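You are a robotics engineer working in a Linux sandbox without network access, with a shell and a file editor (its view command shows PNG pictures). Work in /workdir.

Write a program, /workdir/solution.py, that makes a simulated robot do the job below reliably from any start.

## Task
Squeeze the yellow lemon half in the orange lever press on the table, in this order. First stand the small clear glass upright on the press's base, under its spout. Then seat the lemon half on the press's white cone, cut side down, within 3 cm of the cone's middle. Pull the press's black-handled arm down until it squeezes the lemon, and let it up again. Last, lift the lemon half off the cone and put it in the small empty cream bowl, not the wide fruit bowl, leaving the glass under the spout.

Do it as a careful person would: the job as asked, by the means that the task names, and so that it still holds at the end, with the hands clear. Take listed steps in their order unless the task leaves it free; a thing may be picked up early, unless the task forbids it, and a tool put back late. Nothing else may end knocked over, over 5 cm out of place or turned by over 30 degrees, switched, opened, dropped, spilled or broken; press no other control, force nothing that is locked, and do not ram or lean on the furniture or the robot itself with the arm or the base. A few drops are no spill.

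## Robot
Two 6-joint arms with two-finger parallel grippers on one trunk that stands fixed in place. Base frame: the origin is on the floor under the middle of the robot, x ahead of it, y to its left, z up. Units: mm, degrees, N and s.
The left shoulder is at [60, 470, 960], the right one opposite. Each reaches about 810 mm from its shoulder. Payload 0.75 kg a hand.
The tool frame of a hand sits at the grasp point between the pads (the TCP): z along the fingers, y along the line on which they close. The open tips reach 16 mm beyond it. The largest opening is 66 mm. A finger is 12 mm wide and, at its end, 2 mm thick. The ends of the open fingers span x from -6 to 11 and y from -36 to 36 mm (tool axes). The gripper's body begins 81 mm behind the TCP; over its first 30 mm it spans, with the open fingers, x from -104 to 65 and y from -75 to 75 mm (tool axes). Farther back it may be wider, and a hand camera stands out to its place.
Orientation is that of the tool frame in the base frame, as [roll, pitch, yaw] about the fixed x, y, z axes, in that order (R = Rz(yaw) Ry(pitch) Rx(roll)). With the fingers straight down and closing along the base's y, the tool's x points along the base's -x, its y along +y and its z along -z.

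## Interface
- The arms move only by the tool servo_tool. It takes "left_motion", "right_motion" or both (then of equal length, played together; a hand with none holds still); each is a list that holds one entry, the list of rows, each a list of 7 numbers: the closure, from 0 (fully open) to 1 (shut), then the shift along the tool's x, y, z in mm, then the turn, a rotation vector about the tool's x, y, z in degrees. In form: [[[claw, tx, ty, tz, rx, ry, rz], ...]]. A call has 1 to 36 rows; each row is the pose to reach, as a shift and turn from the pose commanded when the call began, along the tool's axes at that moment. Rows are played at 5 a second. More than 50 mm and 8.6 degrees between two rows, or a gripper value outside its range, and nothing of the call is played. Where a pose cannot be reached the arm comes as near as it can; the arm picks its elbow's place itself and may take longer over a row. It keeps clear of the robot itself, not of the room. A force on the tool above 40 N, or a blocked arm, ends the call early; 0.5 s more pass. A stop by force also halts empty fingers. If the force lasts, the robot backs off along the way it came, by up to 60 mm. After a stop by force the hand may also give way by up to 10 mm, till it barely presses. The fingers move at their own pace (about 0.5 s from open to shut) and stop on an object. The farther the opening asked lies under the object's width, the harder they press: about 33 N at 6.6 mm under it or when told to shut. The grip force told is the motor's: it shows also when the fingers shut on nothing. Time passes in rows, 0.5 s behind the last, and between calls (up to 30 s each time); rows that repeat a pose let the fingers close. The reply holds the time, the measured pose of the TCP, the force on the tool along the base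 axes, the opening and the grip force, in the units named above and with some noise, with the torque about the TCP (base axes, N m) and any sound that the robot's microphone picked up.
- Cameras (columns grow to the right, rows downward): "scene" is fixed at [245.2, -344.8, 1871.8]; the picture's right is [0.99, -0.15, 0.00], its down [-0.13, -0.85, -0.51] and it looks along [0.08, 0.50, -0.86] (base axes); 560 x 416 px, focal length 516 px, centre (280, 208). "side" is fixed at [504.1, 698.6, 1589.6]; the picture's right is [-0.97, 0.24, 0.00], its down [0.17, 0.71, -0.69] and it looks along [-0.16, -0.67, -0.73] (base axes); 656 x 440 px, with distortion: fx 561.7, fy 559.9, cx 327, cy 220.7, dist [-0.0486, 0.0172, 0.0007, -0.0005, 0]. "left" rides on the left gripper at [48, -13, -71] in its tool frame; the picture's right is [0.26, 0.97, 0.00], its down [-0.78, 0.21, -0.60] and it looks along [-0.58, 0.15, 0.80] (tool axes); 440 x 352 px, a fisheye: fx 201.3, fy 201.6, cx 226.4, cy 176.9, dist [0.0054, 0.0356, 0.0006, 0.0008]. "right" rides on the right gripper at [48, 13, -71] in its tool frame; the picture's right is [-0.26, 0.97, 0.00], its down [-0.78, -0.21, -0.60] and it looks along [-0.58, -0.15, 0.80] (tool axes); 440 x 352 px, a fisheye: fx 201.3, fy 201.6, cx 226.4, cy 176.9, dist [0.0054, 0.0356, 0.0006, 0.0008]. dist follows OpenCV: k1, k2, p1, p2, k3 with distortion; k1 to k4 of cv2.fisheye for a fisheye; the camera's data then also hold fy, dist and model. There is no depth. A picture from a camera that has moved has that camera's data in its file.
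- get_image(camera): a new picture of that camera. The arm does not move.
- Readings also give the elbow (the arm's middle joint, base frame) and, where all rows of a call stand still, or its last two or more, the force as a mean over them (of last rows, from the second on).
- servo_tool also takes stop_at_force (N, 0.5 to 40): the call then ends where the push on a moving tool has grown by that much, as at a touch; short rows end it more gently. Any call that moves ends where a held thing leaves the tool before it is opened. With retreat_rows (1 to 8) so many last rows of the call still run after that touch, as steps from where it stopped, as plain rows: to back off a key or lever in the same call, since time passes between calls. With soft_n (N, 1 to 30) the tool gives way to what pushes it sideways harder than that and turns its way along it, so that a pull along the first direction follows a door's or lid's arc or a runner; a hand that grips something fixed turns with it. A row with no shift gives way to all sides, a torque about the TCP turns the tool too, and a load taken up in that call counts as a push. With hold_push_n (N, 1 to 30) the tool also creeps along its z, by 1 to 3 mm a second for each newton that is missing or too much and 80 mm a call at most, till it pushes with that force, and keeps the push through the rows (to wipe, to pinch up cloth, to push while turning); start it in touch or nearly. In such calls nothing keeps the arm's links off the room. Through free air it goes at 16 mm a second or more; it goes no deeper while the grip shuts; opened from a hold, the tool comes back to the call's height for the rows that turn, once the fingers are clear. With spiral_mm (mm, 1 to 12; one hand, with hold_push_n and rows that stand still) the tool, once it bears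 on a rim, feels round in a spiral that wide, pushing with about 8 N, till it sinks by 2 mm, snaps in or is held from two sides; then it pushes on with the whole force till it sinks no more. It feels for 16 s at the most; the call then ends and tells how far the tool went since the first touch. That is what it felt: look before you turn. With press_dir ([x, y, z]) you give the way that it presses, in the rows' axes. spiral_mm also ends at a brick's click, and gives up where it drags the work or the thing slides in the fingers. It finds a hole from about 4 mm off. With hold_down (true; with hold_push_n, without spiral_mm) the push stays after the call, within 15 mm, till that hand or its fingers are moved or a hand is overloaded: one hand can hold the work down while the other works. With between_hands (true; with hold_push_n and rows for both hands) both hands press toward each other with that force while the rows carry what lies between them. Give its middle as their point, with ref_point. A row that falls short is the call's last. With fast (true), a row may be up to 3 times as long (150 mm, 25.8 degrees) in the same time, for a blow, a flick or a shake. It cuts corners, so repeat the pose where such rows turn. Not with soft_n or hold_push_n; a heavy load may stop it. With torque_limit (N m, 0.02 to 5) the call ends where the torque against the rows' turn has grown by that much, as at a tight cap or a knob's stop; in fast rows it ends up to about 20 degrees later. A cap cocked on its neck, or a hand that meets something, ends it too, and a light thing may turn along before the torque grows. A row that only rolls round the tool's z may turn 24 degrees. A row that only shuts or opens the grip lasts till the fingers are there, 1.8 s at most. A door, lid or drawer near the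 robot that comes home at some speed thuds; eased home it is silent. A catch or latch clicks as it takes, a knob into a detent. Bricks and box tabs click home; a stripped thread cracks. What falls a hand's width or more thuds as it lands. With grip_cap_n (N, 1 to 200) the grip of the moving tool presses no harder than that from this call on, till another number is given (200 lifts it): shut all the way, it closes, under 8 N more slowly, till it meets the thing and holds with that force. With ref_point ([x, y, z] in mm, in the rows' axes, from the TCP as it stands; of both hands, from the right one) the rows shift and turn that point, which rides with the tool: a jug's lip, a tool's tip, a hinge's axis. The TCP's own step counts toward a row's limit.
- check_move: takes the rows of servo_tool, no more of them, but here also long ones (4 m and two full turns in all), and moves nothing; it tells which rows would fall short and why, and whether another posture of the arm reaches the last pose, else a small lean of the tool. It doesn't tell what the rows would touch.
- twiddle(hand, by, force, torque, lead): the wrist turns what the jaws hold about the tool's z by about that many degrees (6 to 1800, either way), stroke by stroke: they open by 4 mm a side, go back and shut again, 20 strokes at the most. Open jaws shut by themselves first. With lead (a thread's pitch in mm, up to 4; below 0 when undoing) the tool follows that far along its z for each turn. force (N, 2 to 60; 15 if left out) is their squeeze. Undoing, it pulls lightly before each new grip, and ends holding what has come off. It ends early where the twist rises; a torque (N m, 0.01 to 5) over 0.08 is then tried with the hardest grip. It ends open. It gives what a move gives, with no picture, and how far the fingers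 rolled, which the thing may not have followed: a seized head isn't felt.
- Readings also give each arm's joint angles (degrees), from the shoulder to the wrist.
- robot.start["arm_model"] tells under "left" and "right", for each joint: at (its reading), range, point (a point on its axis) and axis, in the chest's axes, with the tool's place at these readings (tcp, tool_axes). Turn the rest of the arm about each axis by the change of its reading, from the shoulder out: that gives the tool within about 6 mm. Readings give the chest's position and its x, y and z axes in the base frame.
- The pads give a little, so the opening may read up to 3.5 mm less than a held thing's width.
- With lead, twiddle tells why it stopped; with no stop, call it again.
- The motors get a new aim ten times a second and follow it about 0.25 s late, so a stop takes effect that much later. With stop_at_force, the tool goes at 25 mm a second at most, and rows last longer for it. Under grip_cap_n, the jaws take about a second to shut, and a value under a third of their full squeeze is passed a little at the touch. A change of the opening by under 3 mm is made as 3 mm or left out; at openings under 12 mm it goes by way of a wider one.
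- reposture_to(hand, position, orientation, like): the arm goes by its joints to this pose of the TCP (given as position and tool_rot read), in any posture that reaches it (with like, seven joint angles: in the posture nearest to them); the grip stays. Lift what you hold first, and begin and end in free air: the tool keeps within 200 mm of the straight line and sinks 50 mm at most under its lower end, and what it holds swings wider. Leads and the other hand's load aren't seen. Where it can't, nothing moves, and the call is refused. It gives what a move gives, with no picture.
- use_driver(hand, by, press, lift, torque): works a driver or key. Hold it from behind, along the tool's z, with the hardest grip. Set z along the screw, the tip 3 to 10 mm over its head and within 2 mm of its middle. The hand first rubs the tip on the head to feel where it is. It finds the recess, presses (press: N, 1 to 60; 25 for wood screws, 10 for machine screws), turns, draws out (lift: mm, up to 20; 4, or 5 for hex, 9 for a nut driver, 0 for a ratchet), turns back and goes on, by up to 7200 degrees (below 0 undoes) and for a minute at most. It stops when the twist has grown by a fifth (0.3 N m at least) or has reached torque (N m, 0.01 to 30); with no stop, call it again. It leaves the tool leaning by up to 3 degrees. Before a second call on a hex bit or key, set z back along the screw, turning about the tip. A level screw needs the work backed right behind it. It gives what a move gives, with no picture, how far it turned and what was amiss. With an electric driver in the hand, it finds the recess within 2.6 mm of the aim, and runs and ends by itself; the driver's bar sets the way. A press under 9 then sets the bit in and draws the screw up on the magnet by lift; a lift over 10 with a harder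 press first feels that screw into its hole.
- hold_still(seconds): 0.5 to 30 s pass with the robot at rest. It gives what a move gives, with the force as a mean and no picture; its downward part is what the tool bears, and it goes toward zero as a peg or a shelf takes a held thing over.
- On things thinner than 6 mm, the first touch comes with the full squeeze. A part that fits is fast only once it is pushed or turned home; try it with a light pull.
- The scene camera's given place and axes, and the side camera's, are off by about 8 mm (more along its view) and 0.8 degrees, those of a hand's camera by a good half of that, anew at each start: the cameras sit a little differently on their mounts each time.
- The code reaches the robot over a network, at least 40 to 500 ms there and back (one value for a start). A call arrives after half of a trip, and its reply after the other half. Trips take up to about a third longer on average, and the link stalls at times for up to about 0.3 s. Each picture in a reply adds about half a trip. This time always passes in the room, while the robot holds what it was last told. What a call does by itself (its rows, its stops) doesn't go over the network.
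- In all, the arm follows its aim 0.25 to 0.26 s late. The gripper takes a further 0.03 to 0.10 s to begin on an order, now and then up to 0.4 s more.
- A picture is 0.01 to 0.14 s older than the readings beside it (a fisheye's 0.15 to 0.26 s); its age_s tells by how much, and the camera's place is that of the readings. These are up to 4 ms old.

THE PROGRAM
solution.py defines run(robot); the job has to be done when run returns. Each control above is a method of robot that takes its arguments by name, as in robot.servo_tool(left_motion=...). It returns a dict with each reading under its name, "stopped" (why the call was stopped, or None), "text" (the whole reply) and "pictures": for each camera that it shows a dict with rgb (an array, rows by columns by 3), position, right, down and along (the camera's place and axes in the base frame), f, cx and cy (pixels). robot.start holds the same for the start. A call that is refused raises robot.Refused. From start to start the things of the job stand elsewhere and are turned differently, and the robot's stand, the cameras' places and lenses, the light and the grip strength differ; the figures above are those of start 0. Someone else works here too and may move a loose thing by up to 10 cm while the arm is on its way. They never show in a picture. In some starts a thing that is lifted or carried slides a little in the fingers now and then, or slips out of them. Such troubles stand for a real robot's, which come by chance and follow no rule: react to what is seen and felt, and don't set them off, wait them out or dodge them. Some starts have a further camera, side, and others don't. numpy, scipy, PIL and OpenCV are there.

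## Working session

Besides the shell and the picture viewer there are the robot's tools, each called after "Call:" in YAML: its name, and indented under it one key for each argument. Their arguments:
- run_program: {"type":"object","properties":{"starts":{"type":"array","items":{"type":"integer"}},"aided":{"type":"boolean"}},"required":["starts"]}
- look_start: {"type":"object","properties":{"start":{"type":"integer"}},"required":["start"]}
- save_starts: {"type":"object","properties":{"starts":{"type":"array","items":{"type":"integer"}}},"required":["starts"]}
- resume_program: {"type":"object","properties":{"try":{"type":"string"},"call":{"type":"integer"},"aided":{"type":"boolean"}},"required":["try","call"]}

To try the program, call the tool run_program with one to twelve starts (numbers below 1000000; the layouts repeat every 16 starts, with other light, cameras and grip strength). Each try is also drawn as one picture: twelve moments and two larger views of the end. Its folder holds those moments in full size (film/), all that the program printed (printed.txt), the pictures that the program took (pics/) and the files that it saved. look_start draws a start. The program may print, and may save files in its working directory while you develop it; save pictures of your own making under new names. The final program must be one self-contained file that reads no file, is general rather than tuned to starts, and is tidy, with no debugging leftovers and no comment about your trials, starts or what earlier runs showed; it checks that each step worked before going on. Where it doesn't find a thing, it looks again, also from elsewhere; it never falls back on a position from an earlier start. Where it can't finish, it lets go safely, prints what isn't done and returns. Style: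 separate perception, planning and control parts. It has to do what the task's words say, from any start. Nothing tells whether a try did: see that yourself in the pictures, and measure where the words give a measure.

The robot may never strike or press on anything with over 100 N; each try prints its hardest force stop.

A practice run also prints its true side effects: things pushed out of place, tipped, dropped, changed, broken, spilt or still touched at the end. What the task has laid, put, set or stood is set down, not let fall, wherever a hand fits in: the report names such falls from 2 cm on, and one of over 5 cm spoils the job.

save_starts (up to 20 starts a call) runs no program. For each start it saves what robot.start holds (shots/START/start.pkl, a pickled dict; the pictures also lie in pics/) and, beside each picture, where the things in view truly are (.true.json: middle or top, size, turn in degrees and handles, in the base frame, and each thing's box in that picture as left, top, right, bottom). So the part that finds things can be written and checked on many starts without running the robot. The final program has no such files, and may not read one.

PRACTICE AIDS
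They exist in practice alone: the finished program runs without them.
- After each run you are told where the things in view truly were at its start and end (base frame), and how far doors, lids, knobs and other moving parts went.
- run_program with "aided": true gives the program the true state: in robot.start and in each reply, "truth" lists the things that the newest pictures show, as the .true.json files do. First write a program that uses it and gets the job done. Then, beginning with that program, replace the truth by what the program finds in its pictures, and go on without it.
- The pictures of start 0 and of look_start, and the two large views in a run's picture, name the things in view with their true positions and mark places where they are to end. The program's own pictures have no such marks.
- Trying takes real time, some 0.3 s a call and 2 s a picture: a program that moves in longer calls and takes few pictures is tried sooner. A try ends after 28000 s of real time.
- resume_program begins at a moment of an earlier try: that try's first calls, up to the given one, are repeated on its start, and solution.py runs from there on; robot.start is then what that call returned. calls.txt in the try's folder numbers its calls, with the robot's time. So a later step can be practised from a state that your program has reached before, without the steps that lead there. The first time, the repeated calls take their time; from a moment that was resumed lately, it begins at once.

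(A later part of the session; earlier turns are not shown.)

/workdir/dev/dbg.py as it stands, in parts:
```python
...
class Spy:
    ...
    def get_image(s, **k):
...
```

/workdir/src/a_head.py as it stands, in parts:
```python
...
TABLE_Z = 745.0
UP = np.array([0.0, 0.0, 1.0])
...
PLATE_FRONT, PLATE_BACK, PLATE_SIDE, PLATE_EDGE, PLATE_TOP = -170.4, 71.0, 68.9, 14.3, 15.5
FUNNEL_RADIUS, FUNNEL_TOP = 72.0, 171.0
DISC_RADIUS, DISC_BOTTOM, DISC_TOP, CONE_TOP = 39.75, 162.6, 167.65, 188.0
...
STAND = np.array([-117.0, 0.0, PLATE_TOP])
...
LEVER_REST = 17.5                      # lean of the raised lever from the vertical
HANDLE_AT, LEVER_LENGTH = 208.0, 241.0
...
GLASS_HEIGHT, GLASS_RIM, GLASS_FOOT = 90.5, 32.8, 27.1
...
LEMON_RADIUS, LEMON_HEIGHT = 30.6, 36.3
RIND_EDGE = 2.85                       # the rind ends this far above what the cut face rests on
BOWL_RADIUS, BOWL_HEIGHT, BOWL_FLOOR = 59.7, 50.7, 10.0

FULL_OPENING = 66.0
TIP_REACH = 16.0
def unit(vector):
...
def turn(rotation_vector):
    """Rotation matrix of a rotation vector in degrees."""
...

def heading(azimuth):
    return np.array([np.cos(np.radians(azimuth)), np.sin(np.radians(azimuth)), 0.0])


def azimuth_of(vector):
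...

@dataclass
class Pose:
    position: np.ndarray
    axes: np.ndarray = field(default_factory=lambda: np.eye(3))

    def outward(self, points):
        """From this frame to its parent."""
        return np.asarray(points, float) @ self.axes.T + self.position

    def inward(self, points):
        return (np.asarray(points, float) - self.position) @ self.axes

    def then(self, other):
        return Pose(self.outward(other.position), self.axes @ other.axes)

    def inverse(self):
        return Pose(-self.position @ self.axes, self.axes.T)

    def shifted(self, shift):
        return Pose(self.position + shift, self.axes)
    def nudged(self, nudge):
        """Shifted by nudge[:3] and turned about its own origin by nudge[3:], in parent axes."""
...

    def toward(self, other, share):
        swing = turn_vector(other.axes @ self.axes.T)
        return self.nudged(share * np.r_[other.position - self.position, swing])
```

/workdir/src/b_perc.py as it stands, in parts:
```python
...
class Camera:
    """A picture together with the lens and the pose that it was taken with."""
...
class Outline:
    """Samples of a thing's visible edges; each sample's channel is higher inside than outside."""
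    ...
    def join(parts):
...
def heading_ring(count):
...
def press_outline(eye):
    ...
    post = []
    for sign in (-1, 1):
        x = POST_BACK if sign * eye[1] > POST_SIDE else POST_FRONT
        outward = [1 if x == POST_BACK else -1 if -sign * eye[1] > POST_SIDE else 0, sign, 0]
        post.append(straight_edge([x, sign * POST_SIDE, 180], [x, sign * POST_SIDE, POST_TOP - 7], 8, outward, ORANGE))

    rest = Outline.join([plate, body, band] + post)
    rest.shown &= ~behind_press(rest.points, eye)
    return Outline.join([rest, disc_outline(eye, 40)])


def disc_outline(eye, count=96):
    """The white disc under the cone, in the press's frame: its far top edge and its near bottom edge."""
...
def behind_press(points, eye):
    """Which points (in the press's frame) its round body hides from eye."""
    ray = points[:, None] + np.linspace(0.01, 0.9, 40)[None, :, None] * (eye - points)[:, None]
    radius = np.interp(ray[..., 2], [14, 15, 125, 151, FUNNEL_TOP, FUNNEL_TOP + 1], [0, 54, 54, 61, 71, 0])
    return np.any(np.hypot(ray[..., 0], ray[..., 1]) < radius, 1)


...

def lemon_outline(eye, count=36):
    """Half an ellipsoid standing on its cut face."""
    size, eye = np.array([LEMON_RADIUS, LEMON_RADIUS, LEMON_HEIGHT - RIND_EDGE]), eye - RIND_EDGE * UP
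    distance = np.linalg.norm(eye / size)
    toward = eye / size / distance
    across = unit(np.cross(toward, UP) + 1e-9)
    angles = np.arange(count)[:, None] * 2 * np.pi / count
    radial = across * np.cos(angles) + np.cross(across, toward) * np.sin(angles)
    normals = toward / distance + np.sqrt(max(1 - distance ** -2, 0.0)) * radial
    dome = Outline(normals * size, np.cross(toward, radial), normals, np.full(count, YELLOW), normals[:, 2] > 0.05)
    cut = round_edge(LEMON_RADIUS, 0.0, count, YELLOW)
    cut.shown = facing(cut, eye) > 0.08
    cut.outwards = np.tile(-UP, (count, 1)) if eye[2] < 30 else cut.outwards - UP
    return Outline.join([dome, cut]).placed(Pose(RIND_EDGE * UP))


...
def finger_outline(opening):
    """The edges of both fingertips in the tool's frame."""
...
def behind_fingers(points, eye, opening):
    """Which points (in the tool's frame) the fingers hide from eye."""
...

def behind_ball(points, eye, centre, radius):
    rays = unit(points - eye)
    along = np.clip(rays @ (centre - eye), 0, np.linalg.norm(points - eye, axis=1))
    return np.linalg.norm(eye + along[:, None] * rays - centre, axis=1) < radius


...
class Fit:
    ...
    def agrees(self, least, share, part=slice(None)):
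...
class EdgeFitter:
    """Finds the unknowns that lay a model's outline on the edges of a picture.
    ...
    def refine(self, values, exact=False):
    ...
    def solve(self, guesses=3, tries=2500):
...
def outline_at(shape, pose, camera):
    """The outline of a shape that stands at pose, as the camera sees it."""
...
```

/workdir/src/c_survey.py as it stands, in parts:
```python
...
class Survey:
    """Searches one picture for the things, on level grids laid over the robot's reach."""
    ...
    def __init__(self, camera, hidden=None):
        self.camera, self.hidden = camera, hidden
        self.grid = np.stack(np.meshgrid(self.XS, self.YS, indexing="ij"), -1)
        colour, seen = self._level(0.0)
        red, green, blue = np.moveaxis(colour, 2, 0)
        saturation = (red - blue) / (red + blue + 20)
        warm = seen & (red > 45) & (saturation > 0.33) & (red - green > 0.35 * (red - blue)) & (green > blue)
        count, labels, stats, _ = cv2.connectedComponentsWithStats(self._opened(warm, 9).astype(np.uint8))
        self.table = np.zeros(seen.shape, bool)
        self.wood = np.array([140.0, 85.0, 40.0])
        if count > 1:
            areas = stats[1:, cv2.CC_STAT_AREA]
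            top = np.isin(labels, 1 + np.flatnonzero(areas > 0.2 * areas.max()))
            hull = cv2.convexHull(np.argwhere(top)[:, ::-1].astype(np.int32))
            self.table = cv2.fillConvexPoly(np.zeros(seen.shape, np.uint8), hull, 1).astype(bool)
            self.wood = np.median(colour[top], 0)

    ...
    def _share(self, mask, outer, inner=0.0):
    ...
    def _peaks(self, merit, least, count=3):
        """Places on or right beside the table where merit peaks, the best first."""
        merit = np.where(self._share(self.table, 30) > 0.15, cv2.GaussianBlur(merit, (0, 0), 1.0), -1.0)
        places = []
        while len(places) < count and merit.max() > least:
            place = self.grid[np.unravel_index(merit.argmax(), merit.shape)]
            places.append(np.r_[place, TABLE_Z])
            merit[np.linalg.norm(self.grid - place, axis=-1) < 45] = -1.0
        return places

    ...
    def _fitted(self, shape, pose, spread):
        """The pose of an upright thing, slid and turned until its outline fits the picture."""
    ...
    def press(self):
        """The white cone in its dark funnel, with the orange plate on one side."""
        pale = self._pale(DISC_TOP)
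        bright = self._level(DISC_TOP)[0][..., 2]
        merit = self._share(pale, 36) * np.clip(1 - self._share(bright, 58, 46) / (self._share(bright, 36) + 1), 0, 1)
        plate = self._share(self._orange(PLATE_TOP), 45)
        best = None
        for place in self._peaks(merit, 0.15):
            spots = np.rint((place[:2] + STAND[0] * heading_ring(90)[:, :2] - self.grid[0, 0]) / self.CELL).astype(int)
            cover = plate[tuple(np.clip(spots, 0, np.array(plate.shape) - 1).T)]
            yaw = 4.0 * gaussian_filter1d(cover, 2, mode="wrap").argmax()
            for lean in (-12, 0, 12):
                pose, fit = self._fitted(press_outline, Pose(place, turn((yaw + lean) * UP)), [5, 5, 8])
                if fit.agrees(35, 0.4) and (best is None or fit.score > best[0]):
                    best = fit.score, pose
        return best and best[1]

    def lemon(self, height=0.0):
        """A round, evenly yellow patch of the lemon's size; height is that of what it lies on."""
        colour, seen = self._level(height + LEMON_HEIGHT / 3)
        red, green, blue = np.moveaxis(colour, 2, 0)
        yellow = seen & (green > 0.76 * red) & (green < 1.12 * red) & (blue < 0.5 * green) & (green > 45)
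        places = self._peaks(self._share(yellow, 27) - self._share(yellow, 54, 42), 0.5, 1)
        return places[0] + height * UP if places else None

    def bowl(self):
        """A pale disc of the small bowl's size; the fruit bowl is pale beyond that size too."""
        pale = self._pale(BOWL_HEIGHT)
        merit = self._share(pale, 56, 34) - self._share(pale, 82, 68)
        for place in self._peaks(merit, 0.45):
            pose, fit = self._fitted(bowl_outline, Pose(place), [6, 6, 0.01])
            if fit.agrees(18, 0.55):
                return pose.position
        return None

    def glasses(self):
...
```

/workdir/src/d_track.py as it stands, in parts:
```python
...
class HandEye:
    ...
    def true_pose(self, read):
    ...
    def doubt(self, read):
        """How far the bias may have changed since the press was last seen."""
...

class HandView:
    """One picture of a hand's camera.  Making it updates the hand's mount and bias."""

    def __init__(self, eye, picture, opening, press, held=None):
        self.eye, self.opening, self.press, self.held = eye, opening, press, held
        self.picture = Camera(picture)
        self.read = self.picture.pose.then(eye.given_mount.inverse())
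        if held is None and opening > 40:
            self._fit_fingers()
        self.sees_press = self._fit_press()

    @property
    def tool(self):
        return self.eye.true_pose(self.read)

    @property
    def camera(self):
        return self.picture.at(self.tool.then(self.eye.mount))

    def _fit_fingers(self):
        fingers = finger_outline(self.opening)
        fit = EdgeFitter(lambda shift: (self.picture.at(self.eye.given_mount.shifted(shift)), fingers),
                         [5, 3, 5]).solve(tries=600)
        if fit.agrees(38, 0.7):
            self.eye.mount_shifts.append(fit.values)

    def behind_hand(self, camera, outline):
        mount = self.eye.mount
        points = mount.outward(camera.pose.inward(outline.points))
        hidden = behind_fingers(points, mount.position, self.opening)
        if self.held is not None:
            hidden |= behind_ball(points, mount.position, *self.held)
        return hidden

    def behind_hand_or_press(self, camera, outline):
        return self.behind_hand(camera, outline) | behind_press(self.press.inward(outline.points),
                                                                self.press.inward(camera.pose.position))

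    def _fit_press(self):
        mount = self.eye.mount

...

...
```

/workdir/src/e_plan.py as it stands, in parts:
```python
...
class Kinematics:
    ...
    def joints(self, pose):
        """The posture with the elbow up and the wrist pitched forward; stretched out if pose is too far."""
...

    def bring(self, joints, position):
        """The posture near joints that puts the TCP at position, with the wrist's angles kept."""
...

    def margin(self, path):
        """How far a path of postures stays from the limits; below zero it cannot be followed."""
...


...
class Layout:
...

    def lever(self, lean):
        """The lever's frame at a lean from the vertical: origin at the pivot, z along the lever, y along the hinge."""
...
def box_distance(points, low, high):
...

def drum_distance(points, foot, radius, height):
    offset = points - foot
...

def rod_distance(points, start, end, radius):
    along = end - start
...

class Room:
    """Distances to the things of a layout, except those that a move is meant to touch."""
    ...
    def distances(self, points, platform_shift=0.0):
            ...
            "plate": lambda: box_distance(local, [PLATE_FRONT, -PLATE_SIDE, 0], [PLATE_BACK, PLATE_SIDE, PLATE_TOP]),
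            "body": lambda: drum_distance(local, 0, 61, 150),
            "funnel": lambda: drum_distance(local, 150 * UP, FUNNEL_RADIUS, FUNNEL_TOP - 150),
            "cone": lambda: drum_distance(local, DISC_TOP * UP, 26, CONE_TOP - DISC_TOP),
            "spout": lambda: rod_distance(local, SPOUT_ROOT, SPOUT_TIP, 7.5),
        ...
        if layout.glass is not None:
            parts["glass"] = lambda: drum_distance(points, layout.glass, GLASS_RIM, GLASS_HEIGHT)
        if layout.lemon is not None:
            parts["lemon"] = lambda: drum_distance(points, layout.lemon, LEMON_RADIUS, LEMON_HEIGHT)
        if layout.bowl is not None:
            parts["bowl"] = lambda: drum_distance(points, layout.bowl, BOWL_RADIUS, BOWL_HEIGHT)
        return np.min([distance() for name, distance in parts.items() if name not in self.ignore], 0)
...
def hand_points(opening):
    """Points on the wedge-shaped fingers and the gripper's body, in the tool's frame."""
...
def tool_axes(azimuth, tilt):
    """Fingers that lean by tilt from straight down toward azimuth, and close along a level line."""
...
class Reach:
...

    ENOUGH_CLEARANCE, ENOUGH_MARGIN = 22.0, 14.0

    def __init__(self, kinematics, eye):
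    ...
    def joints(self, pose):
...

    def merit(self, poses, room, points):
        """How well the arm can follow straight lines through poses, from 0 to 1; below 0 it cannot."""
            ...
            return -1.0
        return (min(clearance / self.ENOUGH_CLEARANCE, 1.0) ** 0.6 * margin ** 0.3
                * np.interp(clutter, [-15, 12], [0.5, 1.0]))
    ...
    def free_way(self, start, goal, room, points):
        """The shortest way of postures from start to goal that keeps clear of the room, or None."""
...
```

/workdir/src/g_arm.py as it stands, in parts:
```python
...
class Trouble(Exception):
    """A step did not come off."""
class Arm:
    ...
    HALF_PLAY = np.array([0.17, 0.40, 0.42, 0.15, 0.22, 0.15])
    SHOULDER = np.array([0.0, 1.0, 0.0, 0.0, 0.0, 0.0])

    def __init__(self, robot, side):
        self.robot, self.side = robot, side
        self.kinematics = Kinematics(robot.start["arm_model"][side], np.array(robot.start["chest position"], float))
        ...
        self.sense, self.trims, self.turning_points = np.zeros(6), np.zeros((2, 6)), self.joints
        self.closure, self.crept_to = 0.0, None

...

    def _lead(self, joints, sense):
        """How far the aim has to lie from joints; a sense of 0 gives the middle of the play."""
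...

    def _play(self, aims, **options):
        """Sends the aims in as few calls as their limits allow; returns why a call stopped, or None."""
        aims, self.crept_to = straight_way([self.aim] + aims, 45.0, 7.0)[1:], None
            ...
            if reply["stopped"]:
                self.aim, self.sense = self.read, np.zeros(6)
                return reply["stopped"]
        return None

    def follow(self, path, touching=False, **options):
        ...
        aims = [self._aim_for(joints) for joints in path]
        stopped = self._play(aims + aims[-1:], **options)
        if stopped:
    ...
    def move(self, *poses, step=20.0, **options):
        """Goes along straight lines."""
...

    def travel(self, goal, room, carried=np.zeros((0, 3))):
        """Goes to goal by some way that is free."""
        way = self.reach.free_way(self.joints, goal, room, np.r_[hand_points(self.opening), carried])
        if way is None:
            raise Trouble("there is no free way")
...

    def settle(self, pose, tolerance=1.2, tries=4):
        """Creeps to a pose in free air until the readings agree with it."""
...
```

View /workdir/v/m.png

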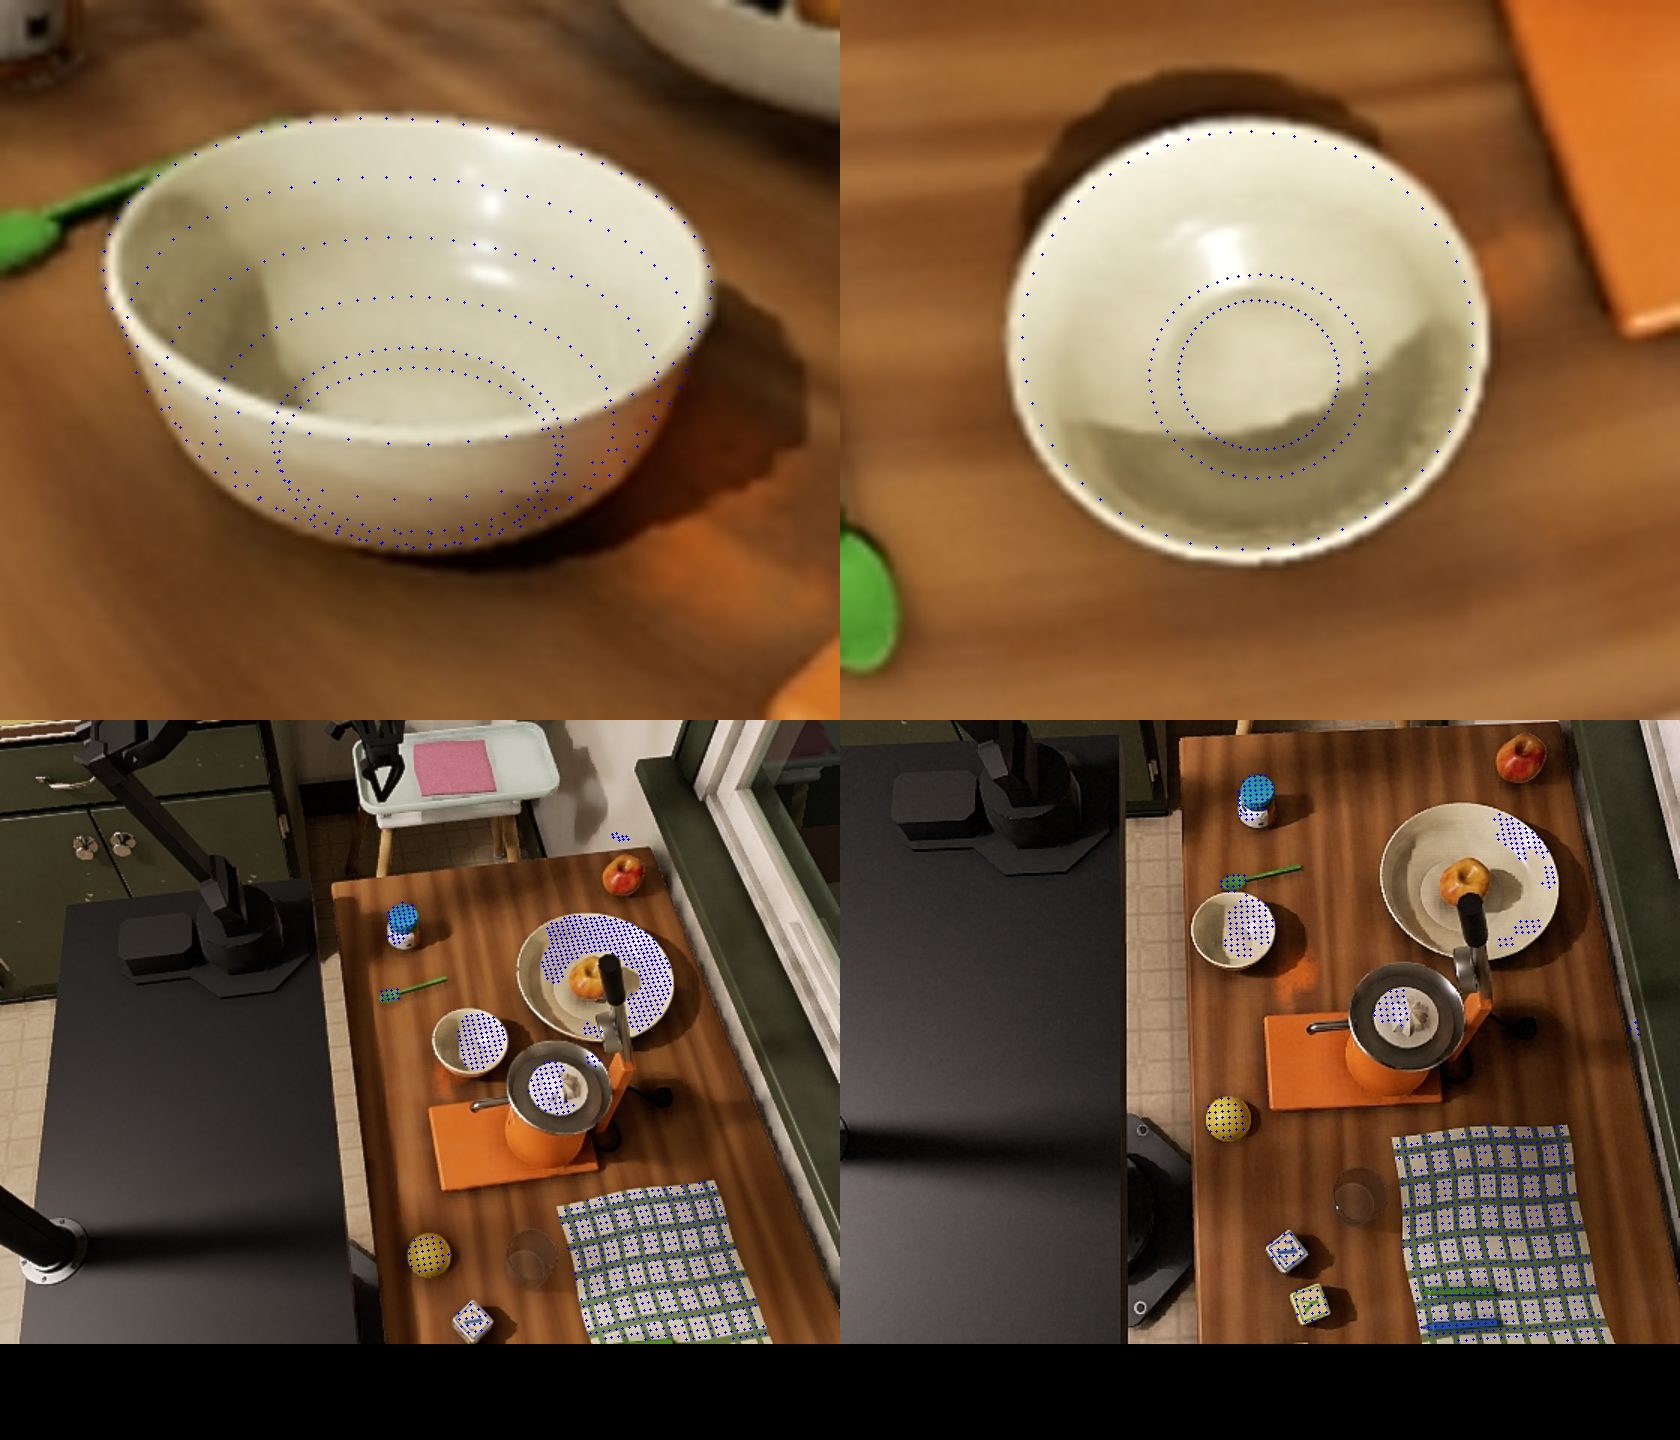

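```bash
cd /workdir && cp -r src src_v3 && python3 - <<'E'
p='src/a_head.py'; s=open(p).read()
s=s.replace("FUNNEL_RADIUS, FUNNEL_TOP = 72.0, 171.0","FUNNEL_RADIUS, FUNNEL_FLOOR, FUNNEL_TOP = 72.0, 152.0, 171.0")
s=s.replace("BOWL_RADIUS, BOWL_HEIGHT, BOWL_FLOOR = 59.7, 50.7, 10.0","""LEMON_MIDDLE = 13.3 * UP                # its centre of mass
BOWL_RADIUS, BOWL_HEIGHT, BOWL_FLOOR = 59.7, 50.7, 10.0
BOWL_WALL = np.array([[0, 7.5], [27, 7.5], [43, 13.5], [51, 24], [55.5, 36], [57.5, 48.5]])   # radius, height""")
s=s.replace('''def heading(azimuth):''','''def turn_onto(direction):
    """The shortest rotation that takes UP to direction."""
    axis = np.cross(UP, direction)
    return turn(axis * np.degrees(np.arctan2(np.linalg.norm(axis), direction[2])) / (np.linalg.norm(axis) + 1e-12))


def heading(azimuth):''')
s=s.replace('''    def toward(self, other, share):''','''    def drawn_back(self, distance):
        return self.shifted(-distance * self.axes[:, 2])

    def distance(self, other):
        return np.linalg.norm(self.position - other.position)

    @property
    def lean(self):
        """The angle between this frame's z and the vertical."""
        return np.degrees(np.arccos(np.clip(self.axes[2, 2], -1, 1)))

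    def toward(self, other, share):''')
open(p,'w').write(s)
p='src/b_perc.py'; s=open(p).read()
s=s.replace("return Outline.join([rest, disc_outline(eye, 40)])","return Outline.join([rest, disc_outline(eye, 48)])")
s=s.replace("[14, 15, 125, 151, FUNNEL_TOP, FUNNEL_TOP + 1], [0, 54, 54, 61, 71, 0])","[14, 15, 125, 151, FUNNEL_TOP, FUNNEL_TOP + 1, CONE_TOP],\n                       [0, 54, 54, 61, 71, 22, 0])")
s=s.replace("def lemon_outline(eye, count=36):","def lemon_outline(eye, count=60):")
open(p,'w').write(s)
p='src/c_survey.py'; s=open(p).read()
s=s.replace('''            places.append(np.r_[place, TABLE_Z])''','''            places.append(Pose(np.r_[place, TABLE_Z]))''')
s=s.replace("(place[:2] + STAND[0]","(place.position[:2] + STAND[0]").replace("Pose(place, turn((yaw + lean) * UP))","Pose(place.position, turn((yaw + lean) * UP))")
s=s.replace('''    def lemon(self, height=0.0):
        """A round, evenly yellow patch of the lemon's size; height is that of what it lies on."""''','''    def lemons(self, height=0.0):
        """Round, evenly yellow patches of the lemon's size; height is that of what it lies on."""''')
s=s.replace('''        places = self._peaks(self._share(yellow, 27) - self._share(yellow, 54, 42), 0.5, 1)
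        return places[0] + height * UP if places else None
''','''        merit = self._share(yellow, 27) - self._share(yellow, 54, 42)
        return [place.shifted(height * UP) for place in self._peaks(merit, 0.5)]
''')
s=s.replace('''    def bowl(self):
        """A pale disc of the small bowl's size; the fruit bowl is pale beyond that size too."""''','''    def bowls(self):
        """Pale discs of the small bowl's size; the fruit bowl is pale beyond that size too."""''')
s=s.replace('''        for place in self._peaks(merit, 0.45):
            pose, fit = self._fitted(bowl_outline, Pose(place), [6, 6, 0.01])
            if fit.agrees(18, 0.55):
                return pose.position
        return None
''','''        fits = [self._fitted(bowl_outline, place, [6, 6, 0.01]) for place in self._peaks(merit, 0.45)]
        return [Pose(pose.position) for pose, fit in fits if fit.agrees(18, 0.55)]
''')
s=s.replace('''        self.table = np.zeros(seen.shape, bool)
''','''        self.table = self.bare = np.zeros(seen.shape, bool)
''').replace('''            top = np.isin(''','''            self.bare = np.isin(''').replace("np.argwhere(top)","np.argwhere(self.bare)").replace("colour[top]","colour[self.bare]")
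s=s.rstrip()+'''

    def free_spots(self):
        """Places with a hand's width of bare wood around them."""
        free = self._share(self.bare, 48) > 0.98
        return [Pose(np.r_[place, TABLE_Z]) for place in self.grid[::8, ::8][free[::8, ::8]]]

    def candidates(self, name):
        return {"glass": self.glasses, "lemon": self.lemons, "bowl": self.bowls}[name]()


'''
open(p,'w').write(s)

p='src/d_track.py'; s=open(p).read()
i=s.index("class HandView:")
s=s[:i]+'''class HandView:
    """One picture of a hand's camera.  Making it updates the hand's mount and bias.

    lemon is where the lemon is expected in the tool's frame, or None; it may hide other things.
    """

    SHAPES = {"glass": glass_outline, "lemon": lemon_outline, "bowl": bowl_outline}

    def __init__(self, eye, picture, opening, press, lemon):
        self.eye, self.opening, self.press, self.lemon = eye, opening, press, lemon
        self.picture = Camera(picture)
        self.read = self.picture.pose.then(eye.given_mount.inverse())
        if opening > FULL_OPENING - 2 and (lemon is None or np.linalg.norm(lemon.position) > 70):
            self._fit_fingers()
        self.sees_press = self._fit_press()

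    @property
    def tool(self):
        return self.eye.true_pose(self.read)

    @property
    def camera(self):
        return self.picture.at(self.tool.then(self.eye.mount))

    def _hider(self, press=False, lemon=False):
        """Tells which samples the fingers hide and, if asked, the press and the lemon."""
        mount = self.eye.mount

        def hidden(camera, outline):
            points = mount.outward(camera.pose.inward(outline.points))
            covered = behind_fingers(points, mount.position, self.opening)
            if lemon and self.lemon is not None:
                covered |= behind_lemon(self.lemon.inward(points), self.lemon.inward(mount.position))
            if press:
                covered |= behind_press(self.press.inward(outline.points), self.press.inward(camera.pose.position))
            return covered
        return hidden

    def _fit_fingers(self):
        fingers = finger_outline(self.opening)
        fit = EdgeFitter(lambda shift: (self.picture.at(self.eye.given_mount.shifted(shift)), fingers),
                         [5, 3, 5]).solve(tries=600)
        if fit.agrees(38, 0.7):
            self.eye.mount_shifts.append(fit.values)

    def _fit_press(self):
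        mount = self.eye.mount

        def scene(change):
            camera = self.picture.at(self.read.nudged(self.eye.bias + change).then(mount))
            return camera, outline_at(press_outline, self.press, camera)
        fitter = EdgeFitter(scene, self.eye.doubt(self.read), self._hider(lemon=True))
        fit = fitter.solve(guesses=4, tries=4000)
        if not fit.agrees(20 if self.eye.fixed_at else 40, 0.55):
            return False
        self.eye.bias = self.eye.bias + fitter.refine(fit.values, exact=True).values
        self.eye.fixed_at = self.read
        return True

    def locate(self, name, place, spread):
        """Where an upright thing near place stands, as this hand has to reach for it; None if it is not there."""
        camera, shape = self.camera, self.SHAPES[name]
        height_spread = 1.5 if self.sees_press else self.eye.doubt(self.read)[2]
        fitter = EdgeFitter(lambda shift: (camera, outline_at(shape, place.shifted(shift), camera)),
                            [spread, spread, height_spread], self._hider(press=True, lemon=name != "lemon"))
        fit = fitter.solve()
        if not fit.agrees(18, 0.55):
            return None
        if name != "glass":
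            fit = fitter.refine(fit.values, exact=True)
        self.eye.bias[2] -= fit.values[2]
        return place.shifted(fit.values * [1, 1, 0])

    def search(self, name, place):
        """Like locate, but also farther away, for a thing that has been moved."""
        found = self.locate(name, place, 10.0)
        if found is None:
            for candidate in Survey(self.camera, self._hider(lemon=name != "lemon")).candidates(name):
                if found is None and candidate.distance(place) < 150:
                    found = self.locate(name, candidate, 12.0)
        return found

    def lemon_pose(self, guesses, shift=3.0, lean=6.0):
        """The place and lean of the lemon, starting from the guess that fits best; None if none does."""
        camera = self.camera

        def moved(guess, values):
            return guess.then(Pose(LEMON_MIDDLE + values[:3], turn([*values[3:], 0]))).then(Pose(-LEMON_MIDDLE))

        def attempt(guess):
            fitter = EdgeFitter(lambda values: (camera, outline_at(lemon_outline, moved(guess, values), camera)),
                                [shift] * 3 + [lean] * 2, self._hider(press=True))
            return fitter.solve(guesses=2, tries=1000), fitter, guess
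        fit, fitter, guess = max(map(attempt, guesses), key=lambda result: result[0].score)
        if not fit.agrees(20, 0.6):
            return None
        pose = moved(guess, fitter.refine(fit.values, exact=True).values)
        return Pose(pose.position, turn_onto(pose.axes[:, 2]))

    def lemon_on_press(self):
        """The lemon on the cone, or leaning in the funnel on whichever side; None if it is on neither."""
        seated = self.lemon_pose([Pose(self.press.outward(CONE_TOP * UP))], lean=3.0)
        if seated is not None:
            return seated
        return self.lemon_pose([Pose(self.press.position + radius * outward + height * UP,
                                     turn(38 * np.cross(UP, outward)))
                                for radius, height in ((32, 171), (14, 182)) for outward in heading_ring(12)], 6.0, 9.0)

    def cone_top(self):
        """The top of the cone by its white disc alone, which is the most exact from close by; None if it is hidden."""
        camera = self.camera
        fit = EdgeFitter(lambda shift: (camera, outline_at(disc_outline, self.press.shifted(shift), camera)),
                         [1.5] * 3, self._hider(lemon=True)).refine(np.zeros(3), exact=True)
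        return self.press.outward(CONE_TOP * UP) + fit.values if fit.agrees(25, 0.55) else None


'''
open(p,'w').write(s)

p='src/b_perc.py'; s=open(p).read()
i=s.index("def behind_ball"); j=s.index("@dataclass\nclass Fit")
s=s[:i]+'''def behind_lemon(points, eye):
    """Which points (in the lemon's frame) it hides from eye, with a little to spare."""
    rays = unit(points - eye)
    along = (rays @ -eye)[:, None] + np.linspace(-36, 36, 19)
    spots = eye + np.minimum(along, np.linalg.norm(points - eye, axis=1)[:, None])[..., None] * rays[:, None]
    size = np.array([LEMON_RADIUS, LEMON_RADIUS, LEMON_HEIGHT]) + 3
    return np.any((spots[..., 2] > -1) & (np.linalg.norm(spots / size, axis=-1) < 1), 1)


'''+s[j:]
open(p,'w').write(s)

p='src/e_plan.py'; s=open(p).read()
i=s.index("    def bring("); j=s.index("    def margin(")
s=s[:i]+s[j:]
i=s.index("@dataclass\nclass Layout"); j=s.index("    def lever(self, lean)")
s=s[:i]+'''@dataclass
class Layout:
    """Where the things are believed to be; glass, lemon and bowl by the middle of their undersides."""
    press: Pose
    glass: Pose = None
    lemon: Pose = None
    bowl: Pose = None
    clutter: np.ndarray = field(default_factory=lambda: np.zeros((0, 2)))
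    free_spots: list = field(default_factory=list)

    @property
    def stand(self):
        return Pose(self.press.outward(STAND))

    @property
    def cone(self):
        return Pose(self.press.outward(CONE_TOP * UP))

'''+s[j:]
i=s.index("def drum_distance"); j=s.index("def rod_distance")
s=s[:i]+'''def section(points):
    """Radius and height of points about the z axis."""
    return np.stack([np.hypot(points[..., 0], points[..., 1]), points[..., 2]], -1)


def drum_distance(points, radius, low, high):
    return box_distance(section(points), [-radius, low], [radius, high])


'''+s[j:]
s=s.replace('''class Room:''','''def bowl_distance(points):
    return np.min([rod_distance(section(points), start, end, 2.5) for start, end in zip(BOWL_WALL, BOWL_WALL[1:])], 0)


def cone_distance(points):
    radius, height = np.moveaxis(section(points), -1, 0)
    return np.maximum(0.83 * (height - CONE_TOP) + 0.55 * (radius - 3), radius - DISC_RADIUS)


class Room:''')
s=s.replace('''            "body": lambda: drum_distance(local, 0, 61, 150),
            "funnel": lambda: drum_distance(local, 150 * UP, FUNNEL_RADIUS, FUNNEL_TOP - 150),
            "cone": lambda: drum_distance(local, DISC_TOP * UP, 26, CONE_TOP - DISC_TOP),''','''            "body": lambda: drum_distance(local, 61, 0, FUNNEL_FLOOR),
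            "funnel": lambda: box_distance(section(local), [62, FUNNEL_FLOOR], [FUNNEL_RADIUS, FUNNEL_TOP]),
            "cone": lambda: np.maximum(cone_distance(local), FUNNEL_FLOOR - local[..., 2]),''')
s=s.replace("drum_distance(points, layout.glass, GLASS_RIM, GLASS_HEIGHT)","drum_distance(layout.glass.inward(points), GLASS_RIM + 1, 0, GLASS_HEIGHT)")
s=s.replace("drum_distance(points, layout.lemon, LEMON_RADIUS, LEMON_HEIGHT)","drum_distance(layout.lemon.inward(points), LEMON_RADIUS, 0, LEMON_HEIGHT)")
s=s.replace("drum_distance(points, layout.bowl, BOWL_RADIUS, BOWL_HEIGHT)","bowl_distance(layout.bowl.inward(points))")
open(p,'w').write(s)
E
cat > src/f_grasp.py <<'E'
# ======================================================================================
# Planning: how to take hold of each thing and where to let it go
# ======================================================================================

PINCH_OPENING = 30.0
GLASS_SWING = 7.0       # the pinched glass swings its foot about this far away from the hand
AZIMUTHS = np.arange(-130.0, 131.0, 10.0)
LEMON_POINTS = np.concatenate([LEMON_RADIUS * np.cos(angle) * heading_ring(16) + LEMON_HEIGHT * np.sin(angle) * UP
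                               for angle in (0.0, 0.5, 1.0)])


@dataclass
class Plan:
    """A way of true poses that ends in a grip or a release, and its merit; none is possible below 0."""
    merit: float = -1.0
    grasp: "Grasp" = None
    azimuth: float = 0.0
    way: list = None


def best_plan(plans):
    return max(plans, key=lambda plan: plan.merit, default=Plan())


def forward_of(tool):
    """The level direction in which the fingers lean."""
    return unit(np.cross(tool.axes[:, 1], UP))


def backed(tool, back, rise=0.0):
    return tool.shifted(rise * UP - back * forward_of(tool))


@dataclass
class Grasp:
    """The tool's pose relative to the middle of a thing's underside, for the azimuth 0."""
    tool: Pose

    @staticmethod
    def holding(held):
        """The grasp in which a thing lies at the pose held in the tool's frame."""
        tool = held.inverse()
        return Grasp(Pose(np.zeros(3), turn(-azimuth_of(forward_of(tool)) * UP)).then(tool))

    @property
    def tilt(self):
        return np.degrees(np.arctan2(self.tool.axes[0, 2], -self.tool.axes[2, 2]))

    def at(self, place, azimuth):
        return place.then(Pose(np.zeros(3), turn(azimuth * UP))).then(self.tool)


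def overlook_pose(reach, target, swing=0.0):
    """From where the hand's camera has a wide view around a place on the table."""
    offset = (target - reach.kinematics.shoulder) * [1, 1, 0]
    distance, azimuth = np.linalg.norm(offset), azimuth_of(offset) + swing
    back = max(230.0, distance - 400)
    return Pose(target * [1, 1, 0] + (TABLE_Z + 290) * UP - back * heading(azimuth),
                tool_axes(azimuth, np.degrees(np.arctan2(back + 65, 255)) - 34))


def rim_grasp(tilt, side):
    """A pinch on the glass's wall, with the pads leaning as the wall does."""
    lean = np.degrees(np.arctan2(GLASS_RIM - GLASS_FOOT, GLASS_HEIGHT))
    position = np.array([-4 * np.sin(np.radians(tilt)), side * (GLASS_RIM - 1), GLASS_HEIGHT - 8])
    return Grasp(Pose(position, turn([-side * lean, 0, 0]) @ tool_axes(0, tilt)))


def glass_points(grasp):
    ring = heading_ring(12)
    return grasp.tool.inward(np.concatenate([(GLASS_FOOT + 1 + share * (GLASS_RIM - GLASS_FOOT)) * ring
                                             + share * GLASS_HEIGHT * UP for share in (0, 0.5, 1)]))


def glass_pick_way(grasp, place, azimuth):
    """From where the hand looks at the glass, by a place right above the rim, to the pinch."""
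    pinch = grasp.at(place, azimuth)
    rise = 45 if place.position[2] < TABLE_Z + 5 else 26
    return [backed(pinch, 70, rise + 35), backed(pinch, 12, rise), pinch]


def glass_carry_way(grasp, layout, goal, start, azimuth, lift):
    """From start low over the table to goal, and last down onto it; under the spout it comes in from the front."""
    goal = goal.shifted(-GLASS_SWING * heading(azimuth))
    height = TABLE_Z + lift - goal.position[2]
    lifted = start.shifted((TABLE_Z + lift + grasp.tool.position[2] - start.position[2]) * UP)
    entry = goal.shifted(-42 * layout.press.axes[:, 0] * (goal.position[2] > TABLE_Z + 5))
    return [lifted] + [grasp.at(place.shifted(rise * UP), azimuth)
                       for place, rise in ((entry, height), (entry, 15), (goal, 15), (goal, 0))]


def plan_glass_carry(reach, layout, goal, grasp, start):
    room = Room(layout, ("glass", "table", "plate"))
    points = np.r_[hand_points(4.0), glass_points(grasp)]
    first, best = azimuth_of(forward_of(start)), Plan()
    for azimuth in sorted(AZIMUTHS[np.abs(AZIMUTHS - first) < 75], key=lambda azimuth: abs(azimuth - first)):
        standing = grasp.at(goal, azimuth)
        leaving = reach.merit([standing, standing.drawn_back(60)], room, hand_points(16.0))
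        for lift in (33.0, 54.0):
            liking = (1 - abs(azimuth - first) / 900) * (1 - (lift - 33) / 150)
            if leaving > 0 and leaving * liking > best.merit:
                way = glass_carry_way(grasp, layout, goal, start, azimuth, lift)
                merit = min(leaving, reach.merit(way, room, points)) * liking
                best = best_plan([best, Plan(merit, grasp, azimuth, way)])
    return best


def plan_glass_pick(reach, layout, goal):
    """How to take the glass so that it can be stood at goal."""
    room, points, best = Room(layout, ("glass",)), hand_points(PINCH_OPENING), Plan()
    for tilt, side in itertools.product((38, 46, 30, 22), (-1, 1)):
        grasp = rim_grasp(tilt, side)
        ways = {azimuth: glass_pick_way(grasp, layout.glass, azimuth) for azimuth in AZIMUTHS}
        picks = [Plan(reach.merit(way, room, points), grasp, azimuth, way) for azimuth, way in ways.items()]
        for pick in sorted(picks, key=lambda plan: -plan.merit)[:6]:
            if pick.merit > max(best.merit, 0):
                pick.merit = min(pick.merit, plan_glass_carry(reach, layout, goal, grasp, pick.way[-1]).merit)
                best = best_plan([best, pick])
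    return best


def dome_grasp(tilt, gap=3.5):
    """A grip across the lemon's widest part, with the fingertips gap above its cut face."""
    axes = tool_axes(0, tilt)
    lowest_corner = min((axes @ [x, 0.0, TIP_REACH] for x in (-4.0, 7.0)), key=lambda corner: corner[2])
    return Grasp(Pose(np.array([3.0 * np.sin(np.radians(tilt)) / 0.79, 0.0, gap]) - lowest_corner, axes))


def lemon_pick_way(grasp, place, azimuth):
    grip = grasp.at(place, azimuth)
    if place.position[2] > TABLE_Z + 100:
        return [backed(grip, 70, 45), backed(grip, 10, 22), grip]
    return [backed(grip, 55, 85), backed(grip, 22, 32), grip]


def plan_lemon_pick(reach, layout, tilts, rate_grasp):
    """How to take the lemon, with one of the tilts to its own axis; rate_grasp(grasp) rates what comes after."""
    room, points, best = Room(layout, ("lemon", "table", "cone")), hand_points(FULL_OPENING), Plan()
    on_press = layout.lemon.position[2] > TABLE_Z + 100
    for grasp in map(dome_grasp, tilts):
        picks = []
        for azimuth in np.arange(-135.0, 136.0, 5.0):
            way = lemon_pick_way(grasp, layout.lemon, azimuth)
            slant = abs(way[-1].axes[2, 1])
            if slant < 0.3:
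                merit = reach.merit(way, room, points, 9.0 if on_press else 22.0) * (1 - slant)
                picks.append(Plan(merit, grasp, azimuth, way))
        pick = best_plan(picks)
        if pick.merit > max(best.merit, 0):
            pick.merit = min(pick.merit, rate_grasp(grasp))
            best = best_plan([best, pick])
    return best


def plan_lemon_seat(reach, layout, grasp):
    room, points = Room(layout, ("lemon", "cone", "funnel", "body")), hand_points(FULL_OPENING)
    seats = {azimuth: grasp.at(layout.cone, azimuth) for azimuth in AZIMUTHS}
    ways = {azimuth: [backed(seat, 75, 40), backed(seat, 8, 16), seat] for azimuth, seat in seats.items()}
    straight = azimuth_of(layout.cone.position - reach.kinematics.shoulder)
    return best_plan(Plan(reach.merit(way, room, points) * (1 - abs(azimuth - straight) / 400), grasp, azimuth, way)
                     for azimuth, way in ways.items())


def lowest_release(grasp, tilt, in_bowl):
    """The tool at a tilt, as low as it can hold the lemon over a place, and how far the lemon then still sinks."""
    leaning = turn([0, grasp.tilt - tilt, 0])
    lemon = Pose(LEMON_MIDDLE - leaning @ LEMON_MIDDLE, leaning)
    tool = lemon.then(grasp.tool)
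    solids = (lemon.outward(LEMON_POINTS), 0.5), (tool.outward(hand_points(FULL_OPENING)), 3.0)
    distance = bowl_distance if in_bowl else lambda points: points[:, 2]
    height = 70.0
    while all(distance(points + (height - 1) * UP).min() >= spare for points, spare in solids):
        height -= 1
    return Grasp(tool.shifted(height * UP)), height - in_bowl * (BOWL_FLOOR + 1)


def plan_lemon_lay(reach, layout, goal, grasp):
    """How to lay the lemon down at goal, which is the bowl or a spot on the table."""
    room, points, plans = Room(layout, ("lemon", "table", "bowl")), hand_points(FULL_OPENING), []
    for tilt in np.arange(0.0, 56.0, 5.0):
        release, drop = lowest_release(grasp, tilt, goal is layout.bowl)
        if abs(grasp.tilt - tilt) > 42 or drop > 30:
            continue
        plans.append((np.interp(drop, [0, 14, 20, 30], [1.0, 0.85, 0.3, 0.1]), release))
    best, straight = Plan(), azimuth_of(goal.position - reach.kinematics.shoulder)
    for (liking, release), swing in itertools.product(sorted(plans, key=lambda plan: -plan[0]), range(0, 91, 15)):
        for azimuth in {straight - swing, straight + swing}:
            if liking * (1 - swing / 600) > best.merit:
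                way = lemon_lay_way(release, goal, azimuth)
                merit = reach.merit(way, room, points) * liking * (1 - swing / 600)
                best = best_plan([best, Plan(merit, release, azimuth, way)])
    return best


def lemon_lay_way(release, goal, azimuth):
    down = release.at(goal, azimuth)
    return [backed(down, 45, 125), backed(down, 0, 60), down]


def handle_grip(swing, slant, flip):
    """The tool's pose on the handle in the lever's frame; it comes from the side, swung to the front and slanted up."""
    along = turn(swing * UP) @ turn([slant, 0, 0]) @ [0.0, -1.0, 0.0]
    closing = flip * unit(np.cross(UP, along))
    return Pose(HANDLE_AT * UP + 6 * along, np.c_[np.cross(closing, along), closing, along])


def plan_lever(reach, layout):
    """The grip on the handle with which the arm can follow the whole stroke."""
    room, points, plans = Room(layout, ("lever",)), hand_points(FULL_OPENING), []
    for option in itertools.product(np.arange(0, 61, 10), np.arange(0, 51, 10), (-1, 1)):
        grip = handle_grip(*option)
        stroke = [layout.lever(lean).then(grip) for lean in np.linspace(LEVER_REST, 92.0, 7)]
        way = [stroke[0].drawn_back(65), stroke[0]]
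        plans.append(Plan(reach.merit(way + stroke[1:], room, points), Grasp(grip), way=way))
    return best_plan(plans)


def spots_by_liking(layout):
    """Free spots on the table, the nearest to the plate's front corner first."""
    room, corner = Room(layout, ("table",)), Pose(layout.press.outward([PLATE_FRONT - 40, -PLATE_SIDE - 30, 0]))
    spots = [spot for spot in layout.free_spots if room.distances(spot.position[None] + 15 * UP)[0] > 55]
    return sorted(spots, key=corner.distance)


E
python3 - <<'E'
p='/workdir/src/e_plan.py'; s=open(p).read()
s=s.replace("    ENOUGH_CLEARANCE, ENOUGH_MARGIN = 22.0, 14.0\n","    ENOUGH_MARGIN = 14.0\n")
s=s.replace("def merit(self, poses, room, points):","def merit(self, poses, room, points, enough_clearance=22.0):").replace("self.ENOUGH_CLEARANCE","enough_clearance")
open(p,'w').write(s)
p='/workdir/src/g_arm.py'; s=open(p).read()
i=s.index("    def settle(")
s=s[:i]+'''    def ease_to(self, pose):
        """A short, exact move.  Every joint comes in from the same side each time, so that its friction repeats."""
        goal, sense = self.reach.joints(pose), -np.sign(self.EASE_FROM)
        start = goal + self.EASE_FROM
        ramp = [joints + self._lead(joints, sense) for joints in np.linspace(start, goal, 4)]
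        rest = ramp[-1] - self.EASE_RELAX * sense * self._play_of(goal)
        aims = [start + self._lead(start, -sense)] * 3 + ramp + [ramp[-1]] * 2 + [rest]
        self._send([self.kinematics.pose(aim) for aim in aims])
        self.sense, self.eased_to = sense, goal

    def nod(self, rise):
        """Raises or lowers the hand by the shoulder alone, while friction holds all other joints where they are."""
        aim, goal = self.kinematics.joints(self.aim), self.joints.copy()
        self.sense[1] = np.sign(rise)
        aims = []
        for share in np.linspace(0, 1, 3 + int(abs(rise) / 3))[1:]:
            goal[1] = self.joints[1] + share * np.degrees(rise / self._radius(self.joints))
            aim[1] = goal[1] + self._lead(goal, self.sense)[1]
            aims.append(self.kinematics.pose(aim))
        self._send(aims + aims[-1:])

    def relax(self):
        """Takes the aim back to where the arm is, so that it does not spring on when a touch ends."""
        self.sense = np.zeros(6)
        self._send([self.kinematics.pose(self.joints + self._lead(self.joints, self.sense))])

    def _learn(self, goal, gain=1.0):
        shares = np.array([np.interp(self.sense, [-1, 0, 1], weights) for weights in ([0.8, 0, 0.3], [0.3, 0, 0.8])])
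        self.trims = np.clip(self.trims + gain * shares * (goal - self.joints), -2.0, 2.0)

    def open_to(self, opening):
        self.closure = float(np.clip(1 - opening / FULL_OPENING, 0, 1))
        self.lemon, self.gripping = None, False
        self._send([self.aim] * 3)

    def grip(self, force):
        self.closure, self.gripping = 1.0, True
        self._send([self.aim] * 6, grip_cap_n=force)

    def look(self, layout):
        picture = self.robot.get_image(camera=self.side)["pictures"][self.side]
        lemon = self.lemon or (layout.lemon and self.pose.inverse().then(layout.lemon))
        view = HandView(self.eye, picture, self.opening, layout.press, lemon)
        self.read, self.joints = view.read, self.kinematics.joints(view.read)
        if self.eased_to is not None:
            self._learn(self.eased_to, 0.85)
        self.eased_to = None
        return view


'''
s=s.replace("self.closure, self.crept_to = 0.0, None","self.closure, self.gripping, self.eased_to = 0.0, False, None\n        self.lemon = None       # the pose of the lemon in the tool's frame while the hand holds it")
s=s.replace("self.crept_to","self.eased_to").replace("self._play(","self._send(").replace("def _play(","def _send(")
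s=s.replace('''    SHOULDER = np.array([0.0, 1.0, 0.0, 0.0, 0.0, 0.0])
''','''    SHOULDER = np.array([0.0, 1.0, 0.0, 0.0, 0.0, 0.0])
    EASE_FROM = np.array([0.3, 0.8, -0.6, 0.5, -0.6, 0.5])
    EASE_RELAX = np.array([0.6, 0.0, 0.6, 0.0, 0.0, 0.0])
''')
i=s.index("    def _lead("); j=s.index("    def _send(")
s=s[:i]+'''    def _radius(self, joints):
        return np.linalg.norm((self.kinematics.pose(joints).position - self.kinematics.shoulder)[:2])

    def _play_of(self, joints):
        return self.HALF_PLAY + 0.0015 * self._radius(joints) * self.SHOULDER

    def _lead(self, joints, sense):
        """How far the aim has to lie from joints; a sense of 0 gives the middle of the play."""
        sag = (0.0031 * self._radius(joints) - 0.4) * self.SHOULDER
        return sag + sense * self._play_of(joints) + (self.trims[0] * (1 - sense) + self.trims[1] * (1 + sense)) / 2

'''+s[j:]
s=s.replace('''"""Sends the aims in as few calls as their limits allow; returns why a call stopped, or None."""''','''"""Sends the aims in as few calls as their limits allow."""''')
s=s.replace('''                self.aim, self.sense = self.read, np.zeros(6)
                return reply["stopped"]
        return None
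''','''                self.aim = self.kinematics.pose(self.joints + self._lead(self.joints, np.zeros(6)))
                self.sense = np.zeros(6)
                raise Trouble(f"the {self.side} arm was stopped: {reply['stopped']}")
''')
s=s.replace('''        stopped = self._send(aims + aims[-1:], **options)
        if stopped:
            raise Trouble(f"the {self.side} arm was stopped: {stopped}")
''','''        self._send(aims + aims[-1:], **options)
''')
s=s.replace('''    def travel(self, goal, room, carried=np.zeros((0, 3))):
        """Goes to goal by some way that is free."""
        way = self.reach.free_way(self.joints, goal, room, np.r_[hand_points(self.opening), carried])
''','''    def travel(self, goal, layout):
        """Goes to goal by some way that is free."""
        points = hand_points(self.opening)
        if self.lemon is not None:
            points = np.r_[points, self.lemon.outward(LEMON_POINTS)]
        way = self.reach.free_way(self.joints, goal, Room(layout, ("lemon",) if self.lemon else ()), points)
''')
open(p,'w').write(s)
E
```

```text
(no output)
```

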